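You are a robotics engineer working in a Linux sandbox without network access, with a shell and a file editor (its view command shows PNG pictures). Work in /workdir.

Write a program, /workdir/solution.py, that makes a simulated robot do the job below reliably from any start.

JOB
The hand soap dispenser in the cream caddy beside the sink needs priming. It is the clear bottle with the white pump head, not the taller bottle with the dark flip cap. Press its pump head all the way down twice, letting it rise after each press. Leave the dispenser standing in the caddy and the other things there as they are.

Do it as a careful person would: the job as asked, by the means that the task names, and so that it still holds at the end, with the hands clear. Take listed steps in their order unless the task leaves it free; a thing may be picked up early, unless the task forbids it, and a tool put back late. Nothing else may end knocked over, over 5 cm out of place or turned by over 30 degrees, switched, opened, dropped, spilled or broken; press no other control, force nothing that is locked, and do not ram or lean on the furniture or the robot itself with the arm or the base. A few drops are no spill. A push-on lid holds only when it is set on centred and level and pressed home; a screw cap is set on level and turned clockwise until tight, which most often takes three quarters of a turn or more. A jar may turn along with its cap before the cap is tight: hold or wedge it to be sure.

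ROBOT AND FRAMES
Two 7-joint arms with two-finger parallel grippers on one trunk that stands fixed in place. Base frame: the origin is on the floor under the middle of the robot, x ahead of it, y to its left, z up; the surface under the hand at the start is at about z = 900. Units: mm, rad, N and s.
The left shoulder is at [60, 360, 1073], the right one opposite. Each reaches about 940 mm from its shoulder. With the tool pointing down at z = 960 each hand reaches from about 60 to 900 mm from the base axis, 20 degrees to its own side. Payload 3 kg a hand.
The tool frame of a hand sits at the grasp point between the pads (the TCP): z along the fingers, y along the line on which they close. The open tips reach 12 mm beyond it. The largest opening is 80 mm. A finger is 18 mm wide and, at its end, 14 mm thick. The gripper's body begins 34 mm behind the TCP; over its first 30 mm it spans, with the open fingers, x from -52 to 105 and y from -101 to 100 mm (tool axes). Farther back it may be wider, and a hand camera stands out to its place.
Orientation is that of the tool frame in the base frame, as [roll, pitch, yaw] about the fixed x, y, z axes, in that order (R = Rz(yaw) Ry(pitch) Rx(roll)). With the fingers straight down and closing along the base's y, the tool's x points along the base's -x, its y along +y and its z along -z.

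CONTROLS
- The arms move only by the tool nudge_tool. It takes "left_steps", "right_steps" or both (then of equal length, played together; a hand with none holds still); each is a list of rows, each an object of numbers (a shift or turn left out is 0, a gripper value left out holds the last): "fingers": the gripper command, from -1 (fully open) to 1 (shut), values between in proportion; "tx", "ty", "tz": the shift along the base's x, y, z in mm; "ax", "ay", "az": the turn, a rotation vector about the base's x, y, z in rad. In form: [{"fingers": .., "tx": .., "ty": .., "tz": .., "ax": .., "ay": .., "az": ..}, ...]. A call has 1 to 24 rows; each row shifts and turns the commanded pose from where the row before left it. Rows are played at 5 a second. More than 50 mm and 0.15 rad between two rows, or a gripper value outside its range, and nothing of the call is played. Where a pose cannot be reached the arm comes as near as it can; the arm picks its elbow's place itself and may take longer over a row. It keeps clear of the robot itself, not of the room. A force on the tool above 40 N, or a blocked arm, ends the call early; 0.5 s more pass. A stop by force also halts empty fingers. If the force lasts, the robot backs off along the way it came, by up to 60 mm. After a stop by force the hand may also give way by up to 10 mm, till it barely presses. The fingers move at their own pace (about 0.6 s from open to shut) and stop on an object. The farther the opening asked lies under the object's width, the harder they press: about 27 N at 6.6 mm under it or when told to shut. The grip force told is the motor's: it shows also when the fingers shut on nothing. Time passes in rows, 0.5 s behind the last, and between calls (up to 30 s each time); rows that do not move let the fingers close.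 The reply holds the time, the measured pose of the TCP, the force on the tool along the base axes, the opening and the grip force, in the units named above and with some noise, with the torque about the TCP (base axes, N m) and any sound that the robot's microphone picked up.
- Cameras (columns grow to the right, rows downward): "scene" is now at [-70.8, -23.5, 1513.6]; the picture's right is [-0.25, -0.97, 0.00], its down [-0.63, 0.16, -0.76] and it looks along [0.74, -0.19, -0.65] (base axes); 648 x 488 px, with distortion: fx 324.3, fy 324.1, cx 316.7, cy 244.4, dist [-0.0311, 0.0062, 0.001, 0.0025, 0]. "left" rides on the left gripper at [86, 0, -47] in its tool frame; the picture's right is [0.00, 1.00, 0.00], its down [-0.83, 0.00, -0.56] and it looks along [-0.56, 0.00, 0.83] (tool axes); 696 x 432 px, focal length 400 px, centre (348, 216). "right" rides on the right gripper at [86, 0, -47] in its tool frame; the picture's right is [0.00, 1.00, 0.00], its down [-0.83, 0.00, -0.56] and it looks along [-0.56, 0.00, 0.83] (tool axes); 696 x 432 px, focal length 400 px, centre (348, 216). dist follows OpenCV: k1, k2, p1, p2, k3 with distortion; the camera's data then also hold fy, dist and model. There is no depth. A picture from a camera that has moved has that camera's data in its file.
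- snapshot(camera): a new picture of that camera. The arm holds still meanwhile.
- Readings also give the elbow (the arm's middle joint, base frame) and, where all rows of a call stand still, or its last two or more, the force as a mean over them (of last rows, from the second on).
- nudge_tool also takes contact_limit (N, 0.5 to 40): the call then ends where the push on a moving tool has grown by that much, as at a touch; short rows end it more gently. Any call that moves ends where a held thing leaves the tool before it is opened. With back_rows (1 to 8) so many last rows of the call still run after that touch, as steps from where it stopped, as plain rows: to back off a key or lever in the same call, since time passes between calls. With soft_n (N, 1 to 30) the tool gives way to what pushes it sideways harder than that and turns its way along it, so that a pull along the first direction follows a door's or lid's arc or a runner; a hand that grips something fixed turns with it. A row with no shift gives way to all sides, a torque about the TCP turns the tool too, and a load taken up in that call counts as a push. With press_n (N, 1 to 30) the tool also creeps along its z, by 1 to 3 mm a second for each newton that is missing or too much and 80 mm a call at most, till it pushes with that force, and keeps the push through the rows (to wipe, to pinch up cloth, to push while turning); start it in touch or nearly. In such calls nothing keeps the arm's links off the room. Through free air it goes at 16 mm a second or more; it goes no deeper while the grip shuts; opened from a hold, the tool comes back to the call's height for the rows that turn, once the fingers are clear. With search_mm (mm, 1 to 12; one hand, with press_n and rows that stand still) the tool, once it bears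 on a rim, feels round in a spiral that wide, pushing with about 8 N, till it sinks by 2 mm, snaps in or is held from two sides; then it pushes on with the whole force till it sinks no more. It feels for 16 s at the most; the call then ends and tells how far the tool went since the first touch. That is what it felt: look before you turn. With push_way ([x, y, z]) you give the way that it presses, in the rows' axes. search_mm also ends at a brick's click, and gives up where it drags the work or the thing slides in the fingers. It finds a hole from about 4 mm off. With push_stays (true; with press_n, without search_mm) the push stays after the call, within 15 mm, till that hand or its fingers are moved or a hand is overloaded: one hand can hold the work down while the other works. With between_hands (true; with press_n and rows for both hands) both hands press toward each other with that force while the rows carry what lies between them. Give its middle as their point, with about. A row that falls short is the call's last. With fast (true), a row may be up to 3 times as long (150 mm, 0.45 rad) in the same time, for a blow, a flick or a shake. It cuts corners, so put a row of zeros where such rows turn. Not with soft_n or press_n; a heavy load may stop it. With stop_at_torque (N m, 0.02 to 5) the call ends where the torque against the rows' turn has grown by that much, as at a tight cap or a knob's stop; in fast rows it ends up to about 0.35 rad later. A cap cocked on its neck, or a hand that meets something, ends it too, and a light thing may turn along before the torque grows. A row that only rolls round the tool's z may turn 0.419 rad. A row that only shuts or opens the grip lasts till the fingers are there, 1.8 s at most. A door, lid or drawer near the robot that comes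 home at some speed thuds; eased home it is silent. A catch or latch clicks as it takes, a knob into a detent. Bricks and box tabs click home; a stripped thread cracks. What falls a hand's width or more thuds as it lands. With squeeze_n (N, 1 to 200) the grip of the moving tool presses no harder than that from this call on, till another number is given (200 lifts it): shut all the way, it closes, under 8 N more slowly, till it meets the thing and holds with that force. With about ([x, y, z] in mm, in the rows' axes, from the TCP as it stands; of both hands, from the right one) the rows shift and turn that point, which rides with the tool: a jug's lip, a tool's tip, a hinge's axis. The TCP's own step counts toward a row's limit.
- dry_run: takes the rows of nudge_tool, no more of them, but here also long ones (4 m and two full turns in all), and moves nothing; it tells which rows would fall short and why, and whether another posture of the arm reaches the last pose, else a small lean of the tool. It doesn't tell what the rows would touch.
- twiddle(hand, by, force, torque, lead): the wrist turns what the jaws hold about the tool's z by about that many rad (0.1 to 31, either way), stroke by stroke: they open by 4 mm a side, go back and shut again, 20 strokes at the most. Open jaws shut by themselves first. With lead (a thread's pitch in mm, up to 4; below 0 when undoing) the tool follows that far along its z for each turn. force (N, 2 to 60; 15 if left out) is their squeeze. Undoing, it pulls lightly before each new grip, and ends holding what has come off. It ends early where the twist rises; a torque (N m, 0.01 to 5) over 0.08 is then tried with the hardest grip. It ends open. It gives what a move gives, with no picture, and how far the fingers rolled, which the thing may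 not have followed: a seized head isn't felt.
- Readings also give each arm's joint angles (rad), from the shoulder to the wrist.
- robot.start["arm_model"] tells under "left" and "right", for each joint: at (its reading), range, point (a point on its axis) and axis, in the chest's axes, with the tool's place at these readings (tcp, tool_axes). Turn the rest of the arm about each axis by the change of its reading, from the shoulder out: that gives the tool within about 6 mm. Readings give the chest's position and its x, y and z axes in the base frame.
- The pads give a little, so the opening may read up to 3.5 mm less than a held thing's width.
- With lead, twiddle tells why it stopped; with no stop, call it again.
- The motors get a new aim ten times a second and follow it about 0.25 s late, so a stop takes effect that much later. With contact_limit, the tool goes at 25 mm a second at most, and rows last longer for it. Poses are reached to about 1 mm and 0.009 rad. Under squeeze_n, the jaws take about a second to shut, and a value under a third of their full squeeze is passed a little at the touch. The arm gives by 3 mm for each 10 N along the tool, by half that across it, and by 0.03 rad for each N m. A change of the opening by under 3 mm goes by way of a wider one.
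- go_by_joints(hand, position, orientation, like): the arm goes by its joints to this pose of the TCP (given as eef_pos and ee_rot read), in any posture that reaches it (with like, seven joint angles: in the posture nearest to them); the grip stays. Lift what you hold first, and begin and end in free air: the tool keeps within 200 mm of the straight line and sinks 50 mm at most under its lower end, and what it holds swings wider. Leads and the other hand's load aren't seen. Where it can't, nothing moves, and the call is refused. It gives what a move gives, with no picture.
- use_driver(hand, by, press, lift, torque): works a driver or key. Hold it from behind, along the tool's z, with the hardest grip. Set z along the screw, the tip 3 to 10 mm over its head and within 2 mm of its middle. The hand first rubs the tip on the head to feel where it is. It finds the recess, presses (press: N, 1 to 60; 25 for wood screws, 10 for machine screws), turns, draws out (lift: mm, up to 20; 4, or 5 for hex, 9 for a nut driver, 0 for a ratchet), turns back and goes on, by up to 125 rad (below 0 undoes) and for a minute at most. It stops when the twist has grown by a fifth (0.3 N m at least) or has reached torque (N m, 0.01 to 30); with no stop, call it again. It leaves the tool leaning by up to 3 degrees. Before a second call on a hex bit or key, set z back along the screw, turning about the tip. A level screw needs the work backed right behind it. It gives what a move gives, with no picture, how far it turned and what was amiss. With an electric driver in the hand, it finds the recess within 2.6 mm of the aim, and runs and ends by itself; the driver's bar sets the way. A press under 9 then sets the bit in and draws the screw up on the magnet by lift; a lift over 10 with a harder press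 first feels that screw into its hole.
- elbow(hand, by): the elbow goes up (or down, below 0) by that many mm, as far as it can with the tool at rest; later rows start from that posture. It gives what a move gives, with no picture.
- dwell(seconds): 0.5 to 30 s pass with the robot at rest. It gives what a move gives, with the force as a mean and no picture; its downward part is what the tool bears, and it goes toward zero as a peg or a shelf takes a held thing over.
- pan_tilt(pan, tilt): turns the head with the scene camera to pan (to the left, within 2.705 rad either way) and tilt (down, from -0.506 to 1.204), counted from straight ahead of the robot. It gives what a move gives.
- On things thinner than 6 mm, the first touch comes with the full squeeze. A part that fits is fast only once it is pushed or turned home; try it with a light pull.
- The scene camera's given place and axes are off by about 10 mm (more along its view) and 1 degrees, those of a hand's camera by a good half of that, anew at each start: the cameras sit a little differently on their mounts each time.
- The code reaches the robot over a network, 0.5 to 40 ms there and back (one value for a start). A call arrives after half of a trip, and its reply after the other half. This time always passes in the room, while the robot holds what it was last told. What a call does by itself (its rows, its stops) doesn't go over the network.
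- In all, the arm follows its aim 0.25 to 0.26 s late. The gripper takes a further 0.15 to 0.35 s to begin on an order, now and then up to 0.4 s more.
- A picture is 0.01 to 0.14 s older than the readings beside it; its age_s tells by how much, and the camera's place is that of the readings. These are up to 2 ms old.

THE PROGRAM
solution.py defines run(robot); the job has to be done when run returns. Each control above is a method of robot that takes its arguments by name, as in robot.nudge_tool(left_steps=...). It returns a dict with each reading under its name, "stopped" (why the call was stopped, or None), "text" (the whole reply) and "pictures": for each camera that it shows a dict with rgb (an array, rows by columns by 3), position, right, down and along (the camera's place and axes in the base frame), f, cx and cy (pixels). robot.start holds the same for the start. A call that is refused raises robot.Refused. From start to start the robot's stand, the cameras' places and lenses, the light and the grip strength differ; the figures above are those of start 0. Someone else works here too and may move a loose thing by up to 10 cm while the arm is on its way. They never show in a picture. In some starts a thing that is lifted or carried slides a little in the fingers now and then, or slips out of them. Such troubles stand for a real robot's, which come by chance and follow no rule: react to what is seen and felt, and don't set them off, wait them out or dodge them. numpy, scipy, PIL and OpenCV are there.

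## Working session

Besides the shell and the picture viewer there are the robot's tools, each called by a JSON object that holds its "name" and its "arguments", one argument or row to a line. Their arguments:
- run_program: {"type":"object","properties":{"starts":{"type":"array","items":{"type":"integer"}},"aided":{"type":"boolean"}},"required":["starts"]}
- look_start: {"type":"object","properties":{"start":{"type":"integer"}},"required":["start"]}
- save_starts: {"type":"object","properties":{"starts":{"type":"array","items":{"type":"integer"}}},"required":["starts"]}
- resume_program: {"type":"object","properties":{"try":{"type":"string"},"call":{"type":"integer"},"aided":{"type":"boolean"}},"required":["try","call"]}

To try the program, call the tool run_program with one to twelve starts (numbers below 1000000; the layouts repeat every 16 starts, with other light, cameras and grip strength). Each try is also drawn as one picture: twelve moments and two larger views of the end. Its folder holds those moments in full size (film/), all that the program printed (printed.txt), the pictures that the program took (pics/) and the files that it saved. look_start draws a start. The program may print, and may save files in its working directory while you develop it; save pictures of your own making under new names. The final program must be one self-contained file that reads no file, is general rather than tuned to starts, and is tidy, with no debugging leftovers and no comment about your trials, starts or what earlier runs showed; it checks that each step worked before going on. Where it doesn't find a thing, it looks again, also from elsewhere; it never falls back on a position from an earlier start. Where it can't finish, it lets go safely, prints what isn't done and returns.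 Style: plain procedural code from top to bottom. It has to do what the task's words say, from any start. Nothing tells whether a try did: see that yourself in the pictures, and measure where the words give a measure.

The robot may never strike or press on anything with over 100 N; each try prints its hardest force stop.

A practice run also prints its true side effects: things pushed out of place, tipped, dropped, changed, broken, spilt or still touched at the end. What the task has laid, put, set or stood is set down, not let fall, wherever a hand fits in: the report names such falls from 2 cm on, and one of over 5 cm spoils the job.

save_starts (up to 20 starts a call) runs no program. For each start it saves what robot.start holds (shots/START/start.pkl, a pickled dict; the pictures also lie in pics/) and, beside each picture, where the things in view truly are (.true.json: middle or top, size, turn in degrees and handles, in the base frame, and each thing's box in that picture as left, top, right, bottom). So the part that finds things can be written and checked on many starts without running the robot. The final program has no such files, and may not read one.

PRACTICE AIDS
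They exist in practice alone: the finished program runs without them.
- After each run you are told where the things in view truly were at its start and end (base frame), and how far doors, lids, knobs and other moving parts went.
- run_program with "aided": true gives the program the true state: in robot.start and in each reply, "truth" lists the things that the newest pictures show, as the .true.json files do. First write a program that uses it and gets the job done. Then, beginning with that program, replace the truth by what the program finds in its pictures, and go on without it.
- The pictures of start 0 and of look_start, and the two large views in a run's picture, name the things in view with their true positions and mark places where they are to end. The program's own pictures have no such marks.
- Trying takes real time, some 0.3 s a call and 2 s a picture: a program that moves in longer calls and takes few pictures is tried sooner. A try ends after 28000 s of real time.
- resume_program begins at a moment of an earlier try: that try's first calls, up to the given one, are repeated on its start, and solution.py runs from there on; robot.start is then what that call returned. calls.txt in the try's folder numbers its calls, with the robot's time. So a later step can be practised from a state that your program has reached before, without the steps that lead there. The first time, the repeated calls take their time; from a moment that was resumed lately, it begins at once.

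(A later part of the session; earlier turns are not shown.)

{"name": "run_program", "arguments": {
  "starts": [0],
  "aided": true
}}

```text
start 0: the program ran to its end; ended at 15 s after 24 calls; force stops 0; side effects: none; picture: runs/003_start0/film.png
truly, at the start (base frame, mm): hand soap pump middle [748.0, -11.0, 1082.0], slid to -0.0 (shut 0.0, open 11.0); tap spout middle [625.0, 603.0, 1206.0], turned to 0.0 degrees (shut 0.0, open 50.0); flip cap middle [695.0, 17.0, 1113.0], turned to 138.0 degrees (shut 0.0, open 150.0); tap lever middle [695.0, 531.0, 1042.0], turned to -0.0 degrees (shut 0.0, open 50.0); tap heat knob middle [697.0, 550.0, 1039.0], turned to 0.0 degrees (shut 0.0, open 70.0); cleaning cloth middle [631.0, -54.0, 992.0]; sponge cloth middle [721.0, 60.0, 963.0]; washing-up liquid bottle middle [674.0, 0.0, 1005.0], turned 0.0 degrees; scouring sponge middle [664.0, 46.0, 951.0]
truly, at the end (base frame, mm): hand soap pump middle [748.0, -11.0, 1082.0], slid to -0.0 (shut 0.0, open 11.0); flip cap middle [695.0, 17.0, 1113.0], turned to 138.0 degrees (shut 0.0, open 150.0); cleaning cloth middle [631.0, -54.0, 992.0]; washing-up liquid bottle middle [674.0, 0.0, 1005.0], turned 0.0 degrees; scouring sponge middle [732.0, -85.0, 958.0]; hand soap bottle middle [749.0, -8.0, 984.0], turned -90.0 degrees; sink caddy middle [705.0, -17.0, 952.0], turned -90.0 degrees; sponge cloth middle [721.0, 60.0, 963.0]; scouring sponge middle [664.0, 46.0, 951.0]; small glass bottle middle [759.0, 67.0, 966.0], turned -90.0 degrees; bonsai crown middle [923.0, -54.0, 1229.0], turned to -0.0 degrees (shut 0.0, open 8.0); potted bonsai middle [924.0, -13.0, 1044.0], turned -90.0 degrees; tap spout middle [625.0, 603.0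, 1206.0], turned to 0.0 degrees (shut 0.0, open 50.0); concrete planter middle [924.0, -13.0, 975.0], turned -90.0 degrees; tap lever middle [695.0, 531.0, 1042.0], turned to -0.0 degrees (shut 0.0, open 50.0); tap heat knob middle [697.0, 550.0, 1039.0], turned to 0.0 degrees (shut 0.0, open 70.0)
truly, parts that move: hand soap pump slides from 0 (shut) to 11 (open) mm: -0 at the start, -0 to -0 on the way, -0 at the end; tap spout turns from 0 (shut) to 50 (open) degrees: 0 at the start, 0 to 0 on the way, 0 at the end; flip cap turns from 0 (shut) to 150 (open) degrees: 138 at the start, 138 to 138 on the way, 138 at the end; tap lever turns from 0 (shut) to 50 (open) degrees: -0 at the start, -0 to -0 on the way, -0 at the end; tap heat knob turns from 0 (shut) to 70 (open) degrees: 0 at the start, 0 to 0 on the way, 0 at the end; bonsai crown turns from 0 (shut) to 8 (open) degrees: -0 at the start, -0 to -0 on the way, -0 at the end
left err [ 0.7 -0.3  0.5] 0.004 None [0.202, -0.555, -0.197, 2.293, 0.26, 0.995, -0.785] [] 2.1
right err [-0.5 -3.2  2. ] 0.005 None [0.34, 0.222, 0.253, 1.255, -0.122, 1.515, 0.408] [] 3.9
t: 3.9
left_eef_pos: [520.1, 330.1, 1250.4]
left_ee_rot: [3.14, 0.522, 2.444]
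left_force: [0.2, 0.1, 0.0]
left_wrist_torque: [0.0, -0.01, -0.01]
left_finger_gap: 79.9
left_gripper_force: 0.0
left_joint angles: [0.201, -0.555, -0.195, 2.292, 0.258, 0.997, -0.782]
left_elbow: [-28.5, 394.8, 1383.4]
right_eef_pos: [613.4, -35.0, 1294.2]
right_ee_rot: [3.14, 0.171, -2.97]
right_force: [-0.1, 0.4, -0.3]
right_wrist_torque: [-0.02, -0.04, 0.03]
right_finger_gap: 80.1
right_gripper_force: 0.0
right_joint angles: [0.34, 0.222, 0.253, 1.255, -0.122, 1.515, 0.408]
right_elbow: [191.9, -294.2, 1362.6]
right joints allow a turn about the tool's z of: [1.571, -4.014]
chest position: [-0.3, -0.1, 1073.1]
chest axes: [[1.0, 0.0, 0.0003], [0.0, 1.0, 0.0001], [-0.0003, -0.0001, 1.0]]
head pan, tilt: [-0.248, 0.709]
dict_keys(['stopped', 'text', 't', 'left_eef_pos', 'left_ee_rot', 'left_force', 'left_wrist_torque', 'left_finger_gap', 'left_gripper_force', 'left_joint angles', 'left_elbow', 'right_eef_pos', 'right_ee_rot', 'right_force', 'right_wrist_torque', 'right_finger_gap', 'right_gripper_force', 'right_joint angles', 'right_elbow', "right joints allow a turn about the tool's z of", 'chest position', 'chest axes', 'head pan, tilt', 'truth', 'pictures'])
dict_keys(['stopped', 'text', 'taken', 'truth', 'pictures']) taken
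right err [-0.4  2.3 -2. ] 0.004 None [0.309, 0.386, 0.251, 1.206, -0.127, 1.389, 0.194] [] 5.5
right err [ 0.6  0.1 -0.3] 0.007 None [0.267, 0.086, 0.248, 1.768, -0.124, 0.86, 0.216] [] 6.8
right err [ 1.1 -0.2  1.7] 0.004 None [0.171, 0.194, 0.253, 1.559, 0.089, 1.072, -0.401] [] 8.2
right err [-1.   0.2 -1.6] 0.006 None [0.08, 0.353, 0.29, 1.328, 0.183, 1.255, -0.918] [] 9.6
right err [-0.   0.8 -1.6] 0.001 None [-0.122, 0.168, 0.356, 1.819, 0.805, 0.866, -1.45] [] 11.1
right err [2.6 0.4 2.1] 0.006 None [-0.017, -0.033, 0.419, 2.117, 0.749, 0.405, -0.976] [] 12.5
right err [-2.1 -0.  -1. ] 0.007 None [-0.248, -0.178, 0.74, 2.299, -0.044, 0.201, 0.23] [] 14.0
right err [-1.5  0.7  2.1] 0.016 None [-0.087, 0.115, 0.538, 1.998, 0.6, 0.354, -0.869] [] 15.3
```

```bash
cd /workdir; ls runs/003_start0 runs/003_start0/*/; cat runs/003_start0/calls.txt | cut -c1-150 | head -8; python3 - <<'E'
import pickle,numpy as np
from PIL import Image
L=pickle.load(open('runs/003_start0/log.pkl','rb'))
ims=[s['pictures'][c]['rgb'] for c,r,s in L if c=='right']
Image.fromarray(np.vstack([np.hstack(ims[3*r:3*r+3]) for r in range(3)])).save('dev/a.png')
ims=[s['pictures'][c]['rgb'] for c,r,s in L if c=='left']
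Image.fromarray(np.vstack([np.hstack(ims[2*r:2*r+2]) for r in range(2)])[::-1,::-1]).save('dev/b.png')
for o in L[-2][2]['truth']['things'] if isinstance(L[-2][2]['truth'],dict) else L[-2][2]['truth']: print(o)
E
```

```text
runs/003_start0:
calls.txt
film
film.png
log.pkl
pics
printed.txt
solution.py

runs/003_start0/film/:
00_0s.png
01_0s.png
02_6s.png
03_6s.png
04_6s.png
05_11s.png
06_11s.png
07_15s.png
08_15s.png
09_15s.png
10_15s.png
11_15s.png

runs/003_start0/pics/:
000_left.json
000_left.png
000_right.json
000_right.png
000_scene.json
000_scene.png
003_right.json
003_right.png
006_right.json
006_right.png
007_left.json
007_left.png
009_right.json
009_right.png
011_right.json
011_right.png
013_right.json
013_right.png
014_left.json
014_left.png
017_right.json
017_right.png
019_right.json
019_right.png
020_left.json
020_left.png
022_right.json
022_right.png
024_right.json
024_right.png
025_left.json
025_left.png
026_scene.json
026_scene.png
1 2.1 s nudge_tool
2 3.9 s nudge_tool
3 3.9 s snapshot
4 5.5 s nudge_tool
5 5.6 s snapshot
6 5.6 s snapshot
7 6.8 s nudge_tool
8 6.8 s snapshot
{'name': 'hand soap pump', 'centre': [748.0, -11.0, 1082.0], 'handles': [[749.0, -8.0, 1087.0]], 'moves': 'slides', 'axis': [0.0, 0.0, -1.0], 'now': -0.0, 'shut_open': [0.0, 11.0]}
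{'name': 'flip cap', 'centre': [695.0, 17.0, 1113.0], 'handles': [[703.0, 23.0, 1121.0]], 'moves': 'turns', 'axis': [-0.62, 0.78, 0.0], 'pivot': [685.0, 8.0, 1106.0], 'now': 138.0, 'shut_open': [0.0, 150.0]}
{'name': 'cleaning cloth', 'centre': [631.0, -54.0, 992.0], 'corners': [[735.0, -36.0, 988.0], [543.0, -2.0, 985.0], [527.0, -76.0, 998.0], [716.0, -123.0, 997.0]], 'top_z': 1015.0}
{'name': 'washing-up liquid bottle', 'centre': [674.0, 0.0, 1005.0], 'size': [74.0, 44.0, 204.0], 'yaw': 0.0, 'tilt': 0, 'foot_top_z': [903.0, 1107.0]}
{'name': 'scouring sponge', 'centre': [732.0, -85.0, 958.0], 'corners': [[762.0, -131.0, 943.0], [763.0, -40.0, 943.0], [701.0, -39.0, 973.0], [701.0, -130.0, 964.0]], 'top_z': 977.0}
{'name': 'hand soap bottle', 'centre': [749.0, -8.0, 984.0], 'size': [60.0, 60.0, 163.0], 'yaw': -90.0, 'tilt': 0, 'foot_top_z': [903.0, 1066.0]}
{'name': 'sink caddy', 'centre': [705.0, -17.0, 952.0], 'size': [243.0, 169.0, 105.0], 'yaw': -90.0, 'tilt': 0, 'foot_top_z': [900.0, 1005.0]}
{'name': 'sponge cloth', 'centre': [721.0, 60.0, 963.0], 'corners': [[744.0, 30.0, 1022.0], [723.0, 96.0, 1022.0], [701.0, 88.0, 1022.0], [711.0, 26.0, 1022.0]], 'top_z': 1023.0}
{'name': 'scouring sponge', 'centre': [664.0, 46.0, 951.0], 'corners': [[696.0, 29.0, 916.0], [695.0, 63.0, 985.0], [634.0, 63.0, 983.0], [633.0, 29.0, 917.0]], 'top_z': 998.0}
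{'name': 'small glass bottle', 'centre': [759.0, 67.0, 966.0], 'size': [44.0, 44.0, 127.0], 'yaw': -90.0, 'tilt': 0, 'foot_top_z': [903.0, 1030.0]}
{'name': 'bonsai crown', 'centre': [923.0, -54.0, 1229.0], 'moves': 'turns', 'axis': [0.0, -1.0, 0.0], 'pivot': [922.0, -40.0, 1152.0], 'now': -0.0, 'shut_open': [0.0, 8.0]}
{'name': 'potted bonsai', 'centre': [924.0, -13.0, 1044.0], 'size': [123.0, 120.0, 230.0], 'yaw': -90.0, 'tilt': 0, 'foot_top_z': [929.0, 1159.0]}
{'name': 'tap spout', 'centre': [625.0, 603.0, 1206.0], 'handles': [[533.0, 603.0, 1197.0]], 'moves': 'turns', 'axis': [0.0, 0.0, 1.0], 'pivot': [697.0, 603.0, 1066.0], 'now': 0.0, 'shut_open': [0.0, 50.0]}
{'name': 'concrete planter', 'centre': [924.0, -13.0, 975.0], 'size': [155.0, 151.0, 111.0], 'yaw': -90.0, 'tilt': 0, 'foot_top_z': [920.0, 1031.0]}
{'name': 'tap lever', 'centre': [695.0, 531.0, 1042.0], 'handles': [[693.0, 526.0, 1041.0]], 'moves': 'turns', 'axis': [-1.0, 0.0, 0.0], 'pivot': [697.0, 546.0, 1043.0], 'now': -0.0, 'shut_open': [0.0, 50.0]}
{'name': 'tap heat knob', 'centre': [697.0, 550.0, 1039.0], 'handles': [[697.0, 551.0, 1039.0]], 'moves': 'turns', 'axis': [0.0, -0.69, 0.72], 'pivot': [697.0, 558.0, 1031.0], 'now': 0.0, 'shut_open': [0.0, 70.0]}
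```

View /workdir/dev/a.png

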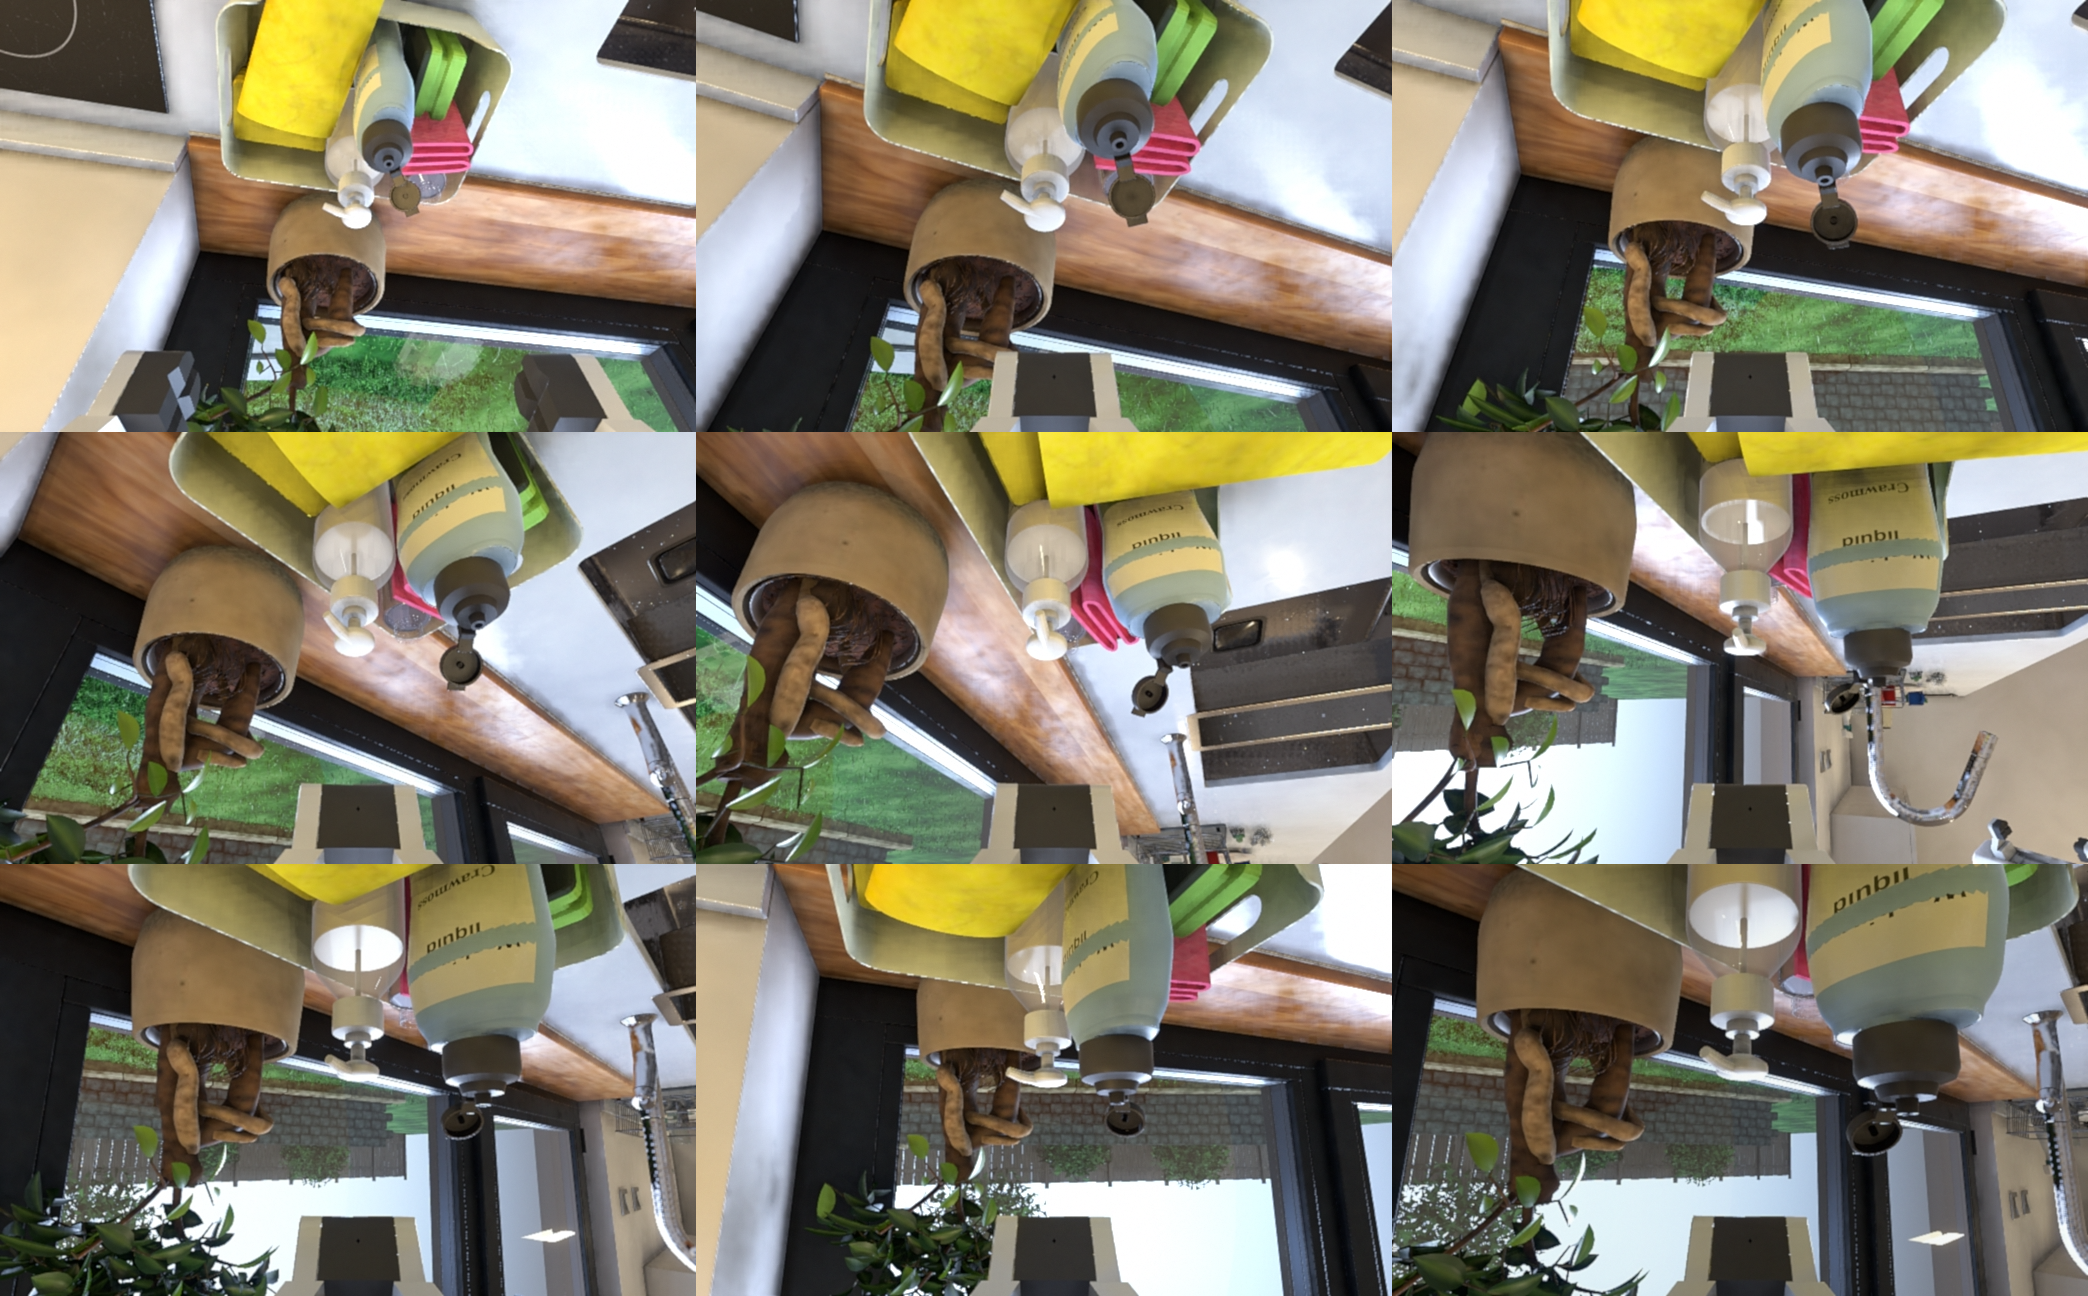

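View /workdir/dev/b.png

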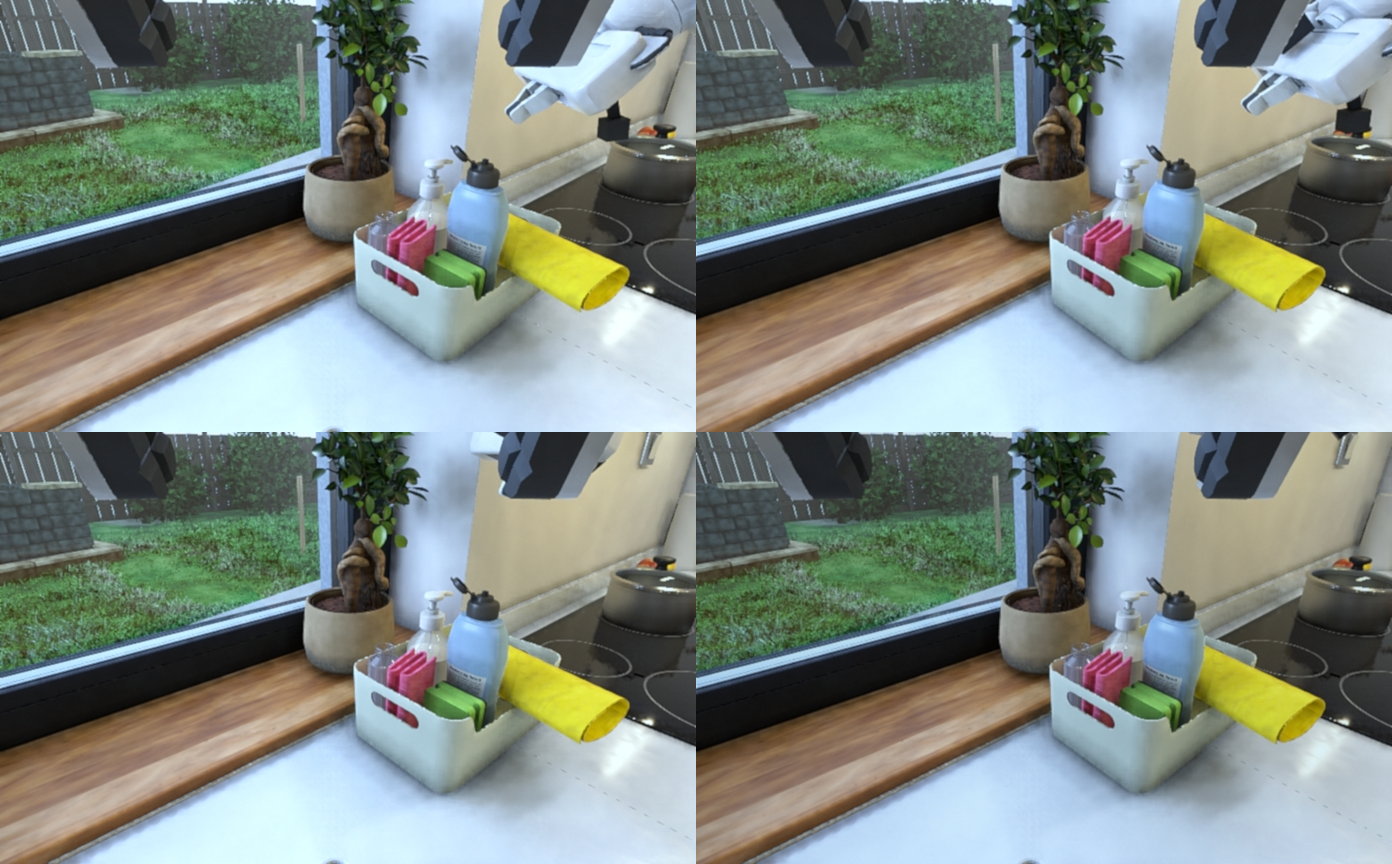

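```bash
cd /workdir; cat > dev/ba.py <<'E'
import pickle,numpy as np,cv2,itertools,time
from scipy.spatial.transform import Rotation as Rot
from scipy.optimize import least_squares
np.set_printoptions(precision=2,suppress=True,linewidth=200)
def axes(p): return np.array([p['right'],p['down'],p['along']]).T
def corrected(p,x):
    A=axes(p);return np.array(p['position'])+A@x[:3],A@Rot.from_rotvec(x[3:6]).as_matrix()
def rays(p,uv,k=1): return np.c_[(uv-[p['cx'],p['cy']])/(p['f']*k),np.ones(len(uv))]
def match(pics,pairs):
    sift=cv2.SIFT_create(3000,contrastThreshold=0.015)
    F=[]
    for p in pics:
        g=cv2.cvtColor(p['rgb'],cv2.COLOR_RGB2GRAY)
        m=np.full(g.shape,255,np.uint8);m[310:,230:470]=0
        k,d=sift.detectAndCompute(g,m);F.append((np.array([a.pt for a in k]),d))
    out=[]
    for i,j in pairs:
        mm=cv2.BFMatcher().knnMatch(F[i][1],F[j][1],k=2)
        g=[(a.queryIdx,a.trainIdx) for a,b in mm if a.distance<0.75*b.distance]
        if len(g)<5: continue
        g=np.array(g);out.append((i,j,F[i][0][g[:,0]],F[j][0][g[:,1]]))
    return out
def epi(pics,m,x):
    i,j,a,b=m;k=1+(x[6] if len(x)>6 else 0)
    c1,A1=corrected(pics[i],x);c2,A2=corrected(pics[j],x)
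    r1=rays(pics[i],a,k)@A1.T;r2=rays(pics[j],b,k)@A2.T;t=c2-c1
    n1=np.cross(t,r1);n2=np.cross(t,r2)
    return pics[i]['f']*(n1*r2).sum(1)/np.sqrt(((n1@A2)[:,:2]**2).sum(1)+((n2@A1)[:,:2]**2).sum(1))
def calib(pics,M,nf=6):
    x=np.zeros(nf);sg=np.array([5,5,5,.01,.01,.01,.02])[:nf]
    for sc in (4,1.5,0.5):
        s=least_squares(lambda x:np.r_[np.concatenate([epi(pics,m,x) for m in M]),0.5*x/sg],x,loss='cauchy',f_scale=sc,x_scale=sg);x=s.x
    return x,s
def tri(pics,obs,x):
    A=np.zeros((3,3));b=np.zeros(3)
    for i,uv in obs:
        c,R=corrected(pics[i],x);r=R@rays(pics[i],np.array([uv],float))[0];r/=np.linalg.norm(r)
        Q=np.eye(3)-np.outer(r,r);A+=Q;b+=Q@c
    return np.linalg.solve(A,b)
def proj(p,x,P):
    c,R=corrected(p,x);q=(np.atleast_2d(P)-c)@R
    return q[:,:2]/q[:,2:]*p['f']+[p['cx'],p['cy']]
if __name__=='__main__':
    L=pickle.load(open('runs/003_start0/log.pkl','rb'))
    pics=[s['pictures'][c] for c,r,s in L if c=='right']
    M=match(pics,list(itertools.combinations(range(len(pics)),2)))
    for nf in (7,6):
        x,s=calib(pics,M,nf);print(x[:3],x[3:]*57.3)
    for m in M:
        e=abs(epi(pics,m,x));print(m[0],m[1],len(e),(e<1).sum(),np.median(e).round(2),end=' | ')
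    pts=[]
    for m in M:
        e=abs(epi(pics,m,x))
        if np.linalg.norm(pics[m[0]]['position']-pics[m[1]]['position'])<50: continue
        for a,b in zip(m[2][e<.8],m[3][e<.8]): pts.append(tri(pics,[(m[0],a),(m[1],b)],x))
    np.save('dev/pts.npy',pts);np.save('dev/x0.npy',x)
    from PIL import Image
    T=[]
    for p in pics:
        u,v=proj(p,x,[749,-8,1087])[0]
        k=5;im=cv2.resize(p['rgb'],None,fx=k,fy=k,interpolation=cv2.INTER_CUBIC)
        for z in (1087,1066,1036):
            a,b=(proj(p,x,[749,-8,z])[0]+.5)*k;cv2.circle(im,(int(a),int(b)),3,(255,0,0),-1)
        T.append(im[int(v-85)*k:int(v+25)*k,int(u-55)*k:int(u+55)*k][::-1,::-1])
    Image.fromarray(np.vstack([np.hstack(T[3*r:3*r+3]) for r in range(3)])).save('dev/a.png')
E
time python3 dev/ba.py; python3 -c "import matplotlib" 
```

```text
[    -0.      -0.  -62506.8] [    -0.        0.        0.   517648.22]
[-0.95  1.56 -3.43] [ 0.74 -0.55 -0.23]
0 1 141 80 0.79 | 0 2 67 30 1.46 | 0 3 28 9 6.47 | 0 4 32 1 79.84 | 0 5 20 1 57.75 | 0 6 28 0 66.19 | 0 7 31 2 90.33 | 0 8 28 0 113.87 | 1 2 87 32 2.14 | 1 3 52 24 1.26 | 1 4 26 2 71.82 | 1 5 36 1 89.61 | 1 6 35 2 42.6 | 1 7 42 5 51.22 | 1 8 40 5 100.08 | 2 3 78 25 3.34 | 2 4 54 10 23.73 | 2 5 40 6 19.82 | 2 6 82 28 7.91 | 2 7 88 27 7.42 | 2 8 59 26 7.05 | 3 4 79 21 2.25 | 3 5 49 12 37.35 | 3 6 66 25 3.05 | 3 7 52 7 90.18 | 3 8 63 19 4.07 | 4 5 62 18 5.08 | 4 6 50 12 36.6 | 4 7 38 1 94.76 | 4 8 59 12 42.63 | 5 6 99 57 0.52 | 5 7 58 10 26.12 | 5 8 111 53 1.87 | 6 7 97 26 6.82 | 6 8 401 274 0.56 | 7 8 116 44 2.85 | 
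real	0m11.936s
user	0m18.728s
sys	0m1.971s
Traceback (most recent call last):
  File "<string>", line 1, in <module>
    import matplotlib
ModuleNotFoundError: No module named 'matplotlib'
```

View /workdir/dev/a.png

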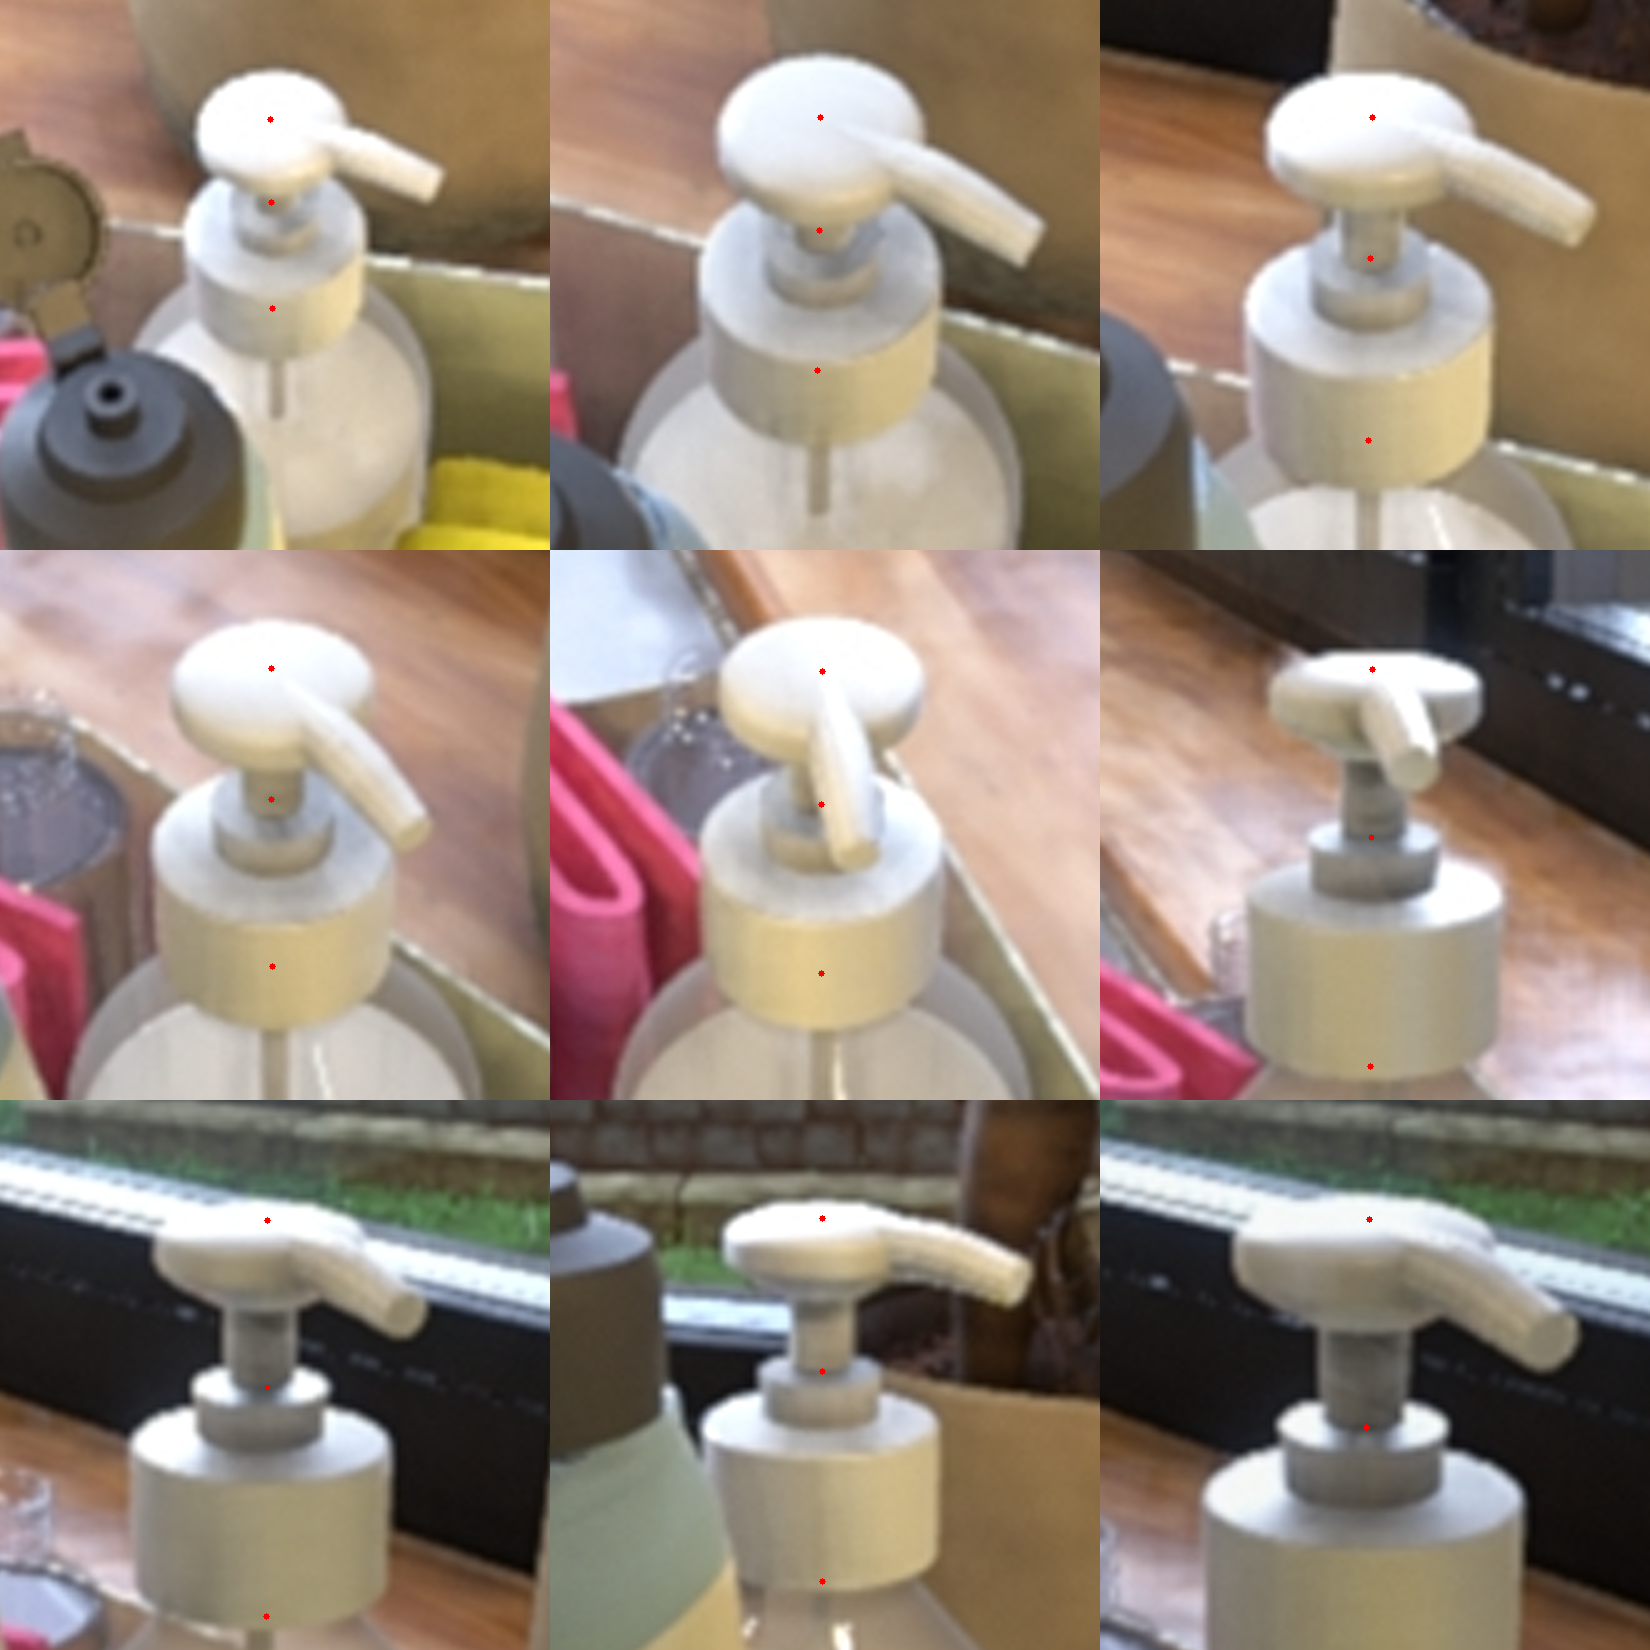

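```bash
cd /workdir; cat > dev/clear.py <<'E'
import numpy as np,cv2,pickle,sys
sys.path.insert(0,'dev')
from kin import *
from ba import *
pts=np.load('dev/pts.npy');P=np.array([749,-8,1087.])
q=pts-P;q=q[(abs(q)<320).all(1)]
im=np.full((900,1800,3),255,np.uint8)
for g in range(-300,301,50):
    for o in (450,1350):
        cv2.line(im,(o+int(g*1.4),0),(o+int(g*1.4),900),(220,220,220) if g else (0,0,0));
    cv2.line(im,(0,450+int(g*1.4)),(1800,450+int(g*1.4)),(220,220,220) if g else (0,0,0))
for a in q:
    col=(0,160,0) if a[2]>45 else ((255,0,0) if a[2]>-20 else (150,150,150))
    cv2.circle(im,(450+int(a[0]*1.4),450-int(a[1]*1.4)),2,col,-1)
    cv2.circle(im,(1350+int(a[0]*1.4),450-int(a[2]*1.4)),2,col,-1)
cv2.imwrite('dev/a.png',im)
L=pickle.load(open('runs/003_start0/log.pkl','rb'))
l=[s['pictures'][c] for c,r,s in L if c=='left'][3]
r=[s['pictures'][c] for c,r,s in L if c=='right'][5]
x=np.load('dev/x0.npy')
T=[]
for p,xx in ((l,x*0),(r,x)):
    im=cv2.resize(p['rgb'],None,fx=2,fy=2,interpolation=cv2.INTER_CUBIC)
    for dx in (0,50,100,150):
        for dz in (0,50,100,150):
            for dy,col in ((-50,(255,0,0)),):
                u=proj(p,xx,P+[dx,dy,dz])[0]*2;cv2.circle(im,(int(u[0]),int(u[1])),3,col,-1)
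    T.append(im[::-1,::-1])
cv2.imwrite('dev/b.png',np.vstack(T)[...,::-1])
E
python3 dev/clear.py
```

```text
(no output)
```

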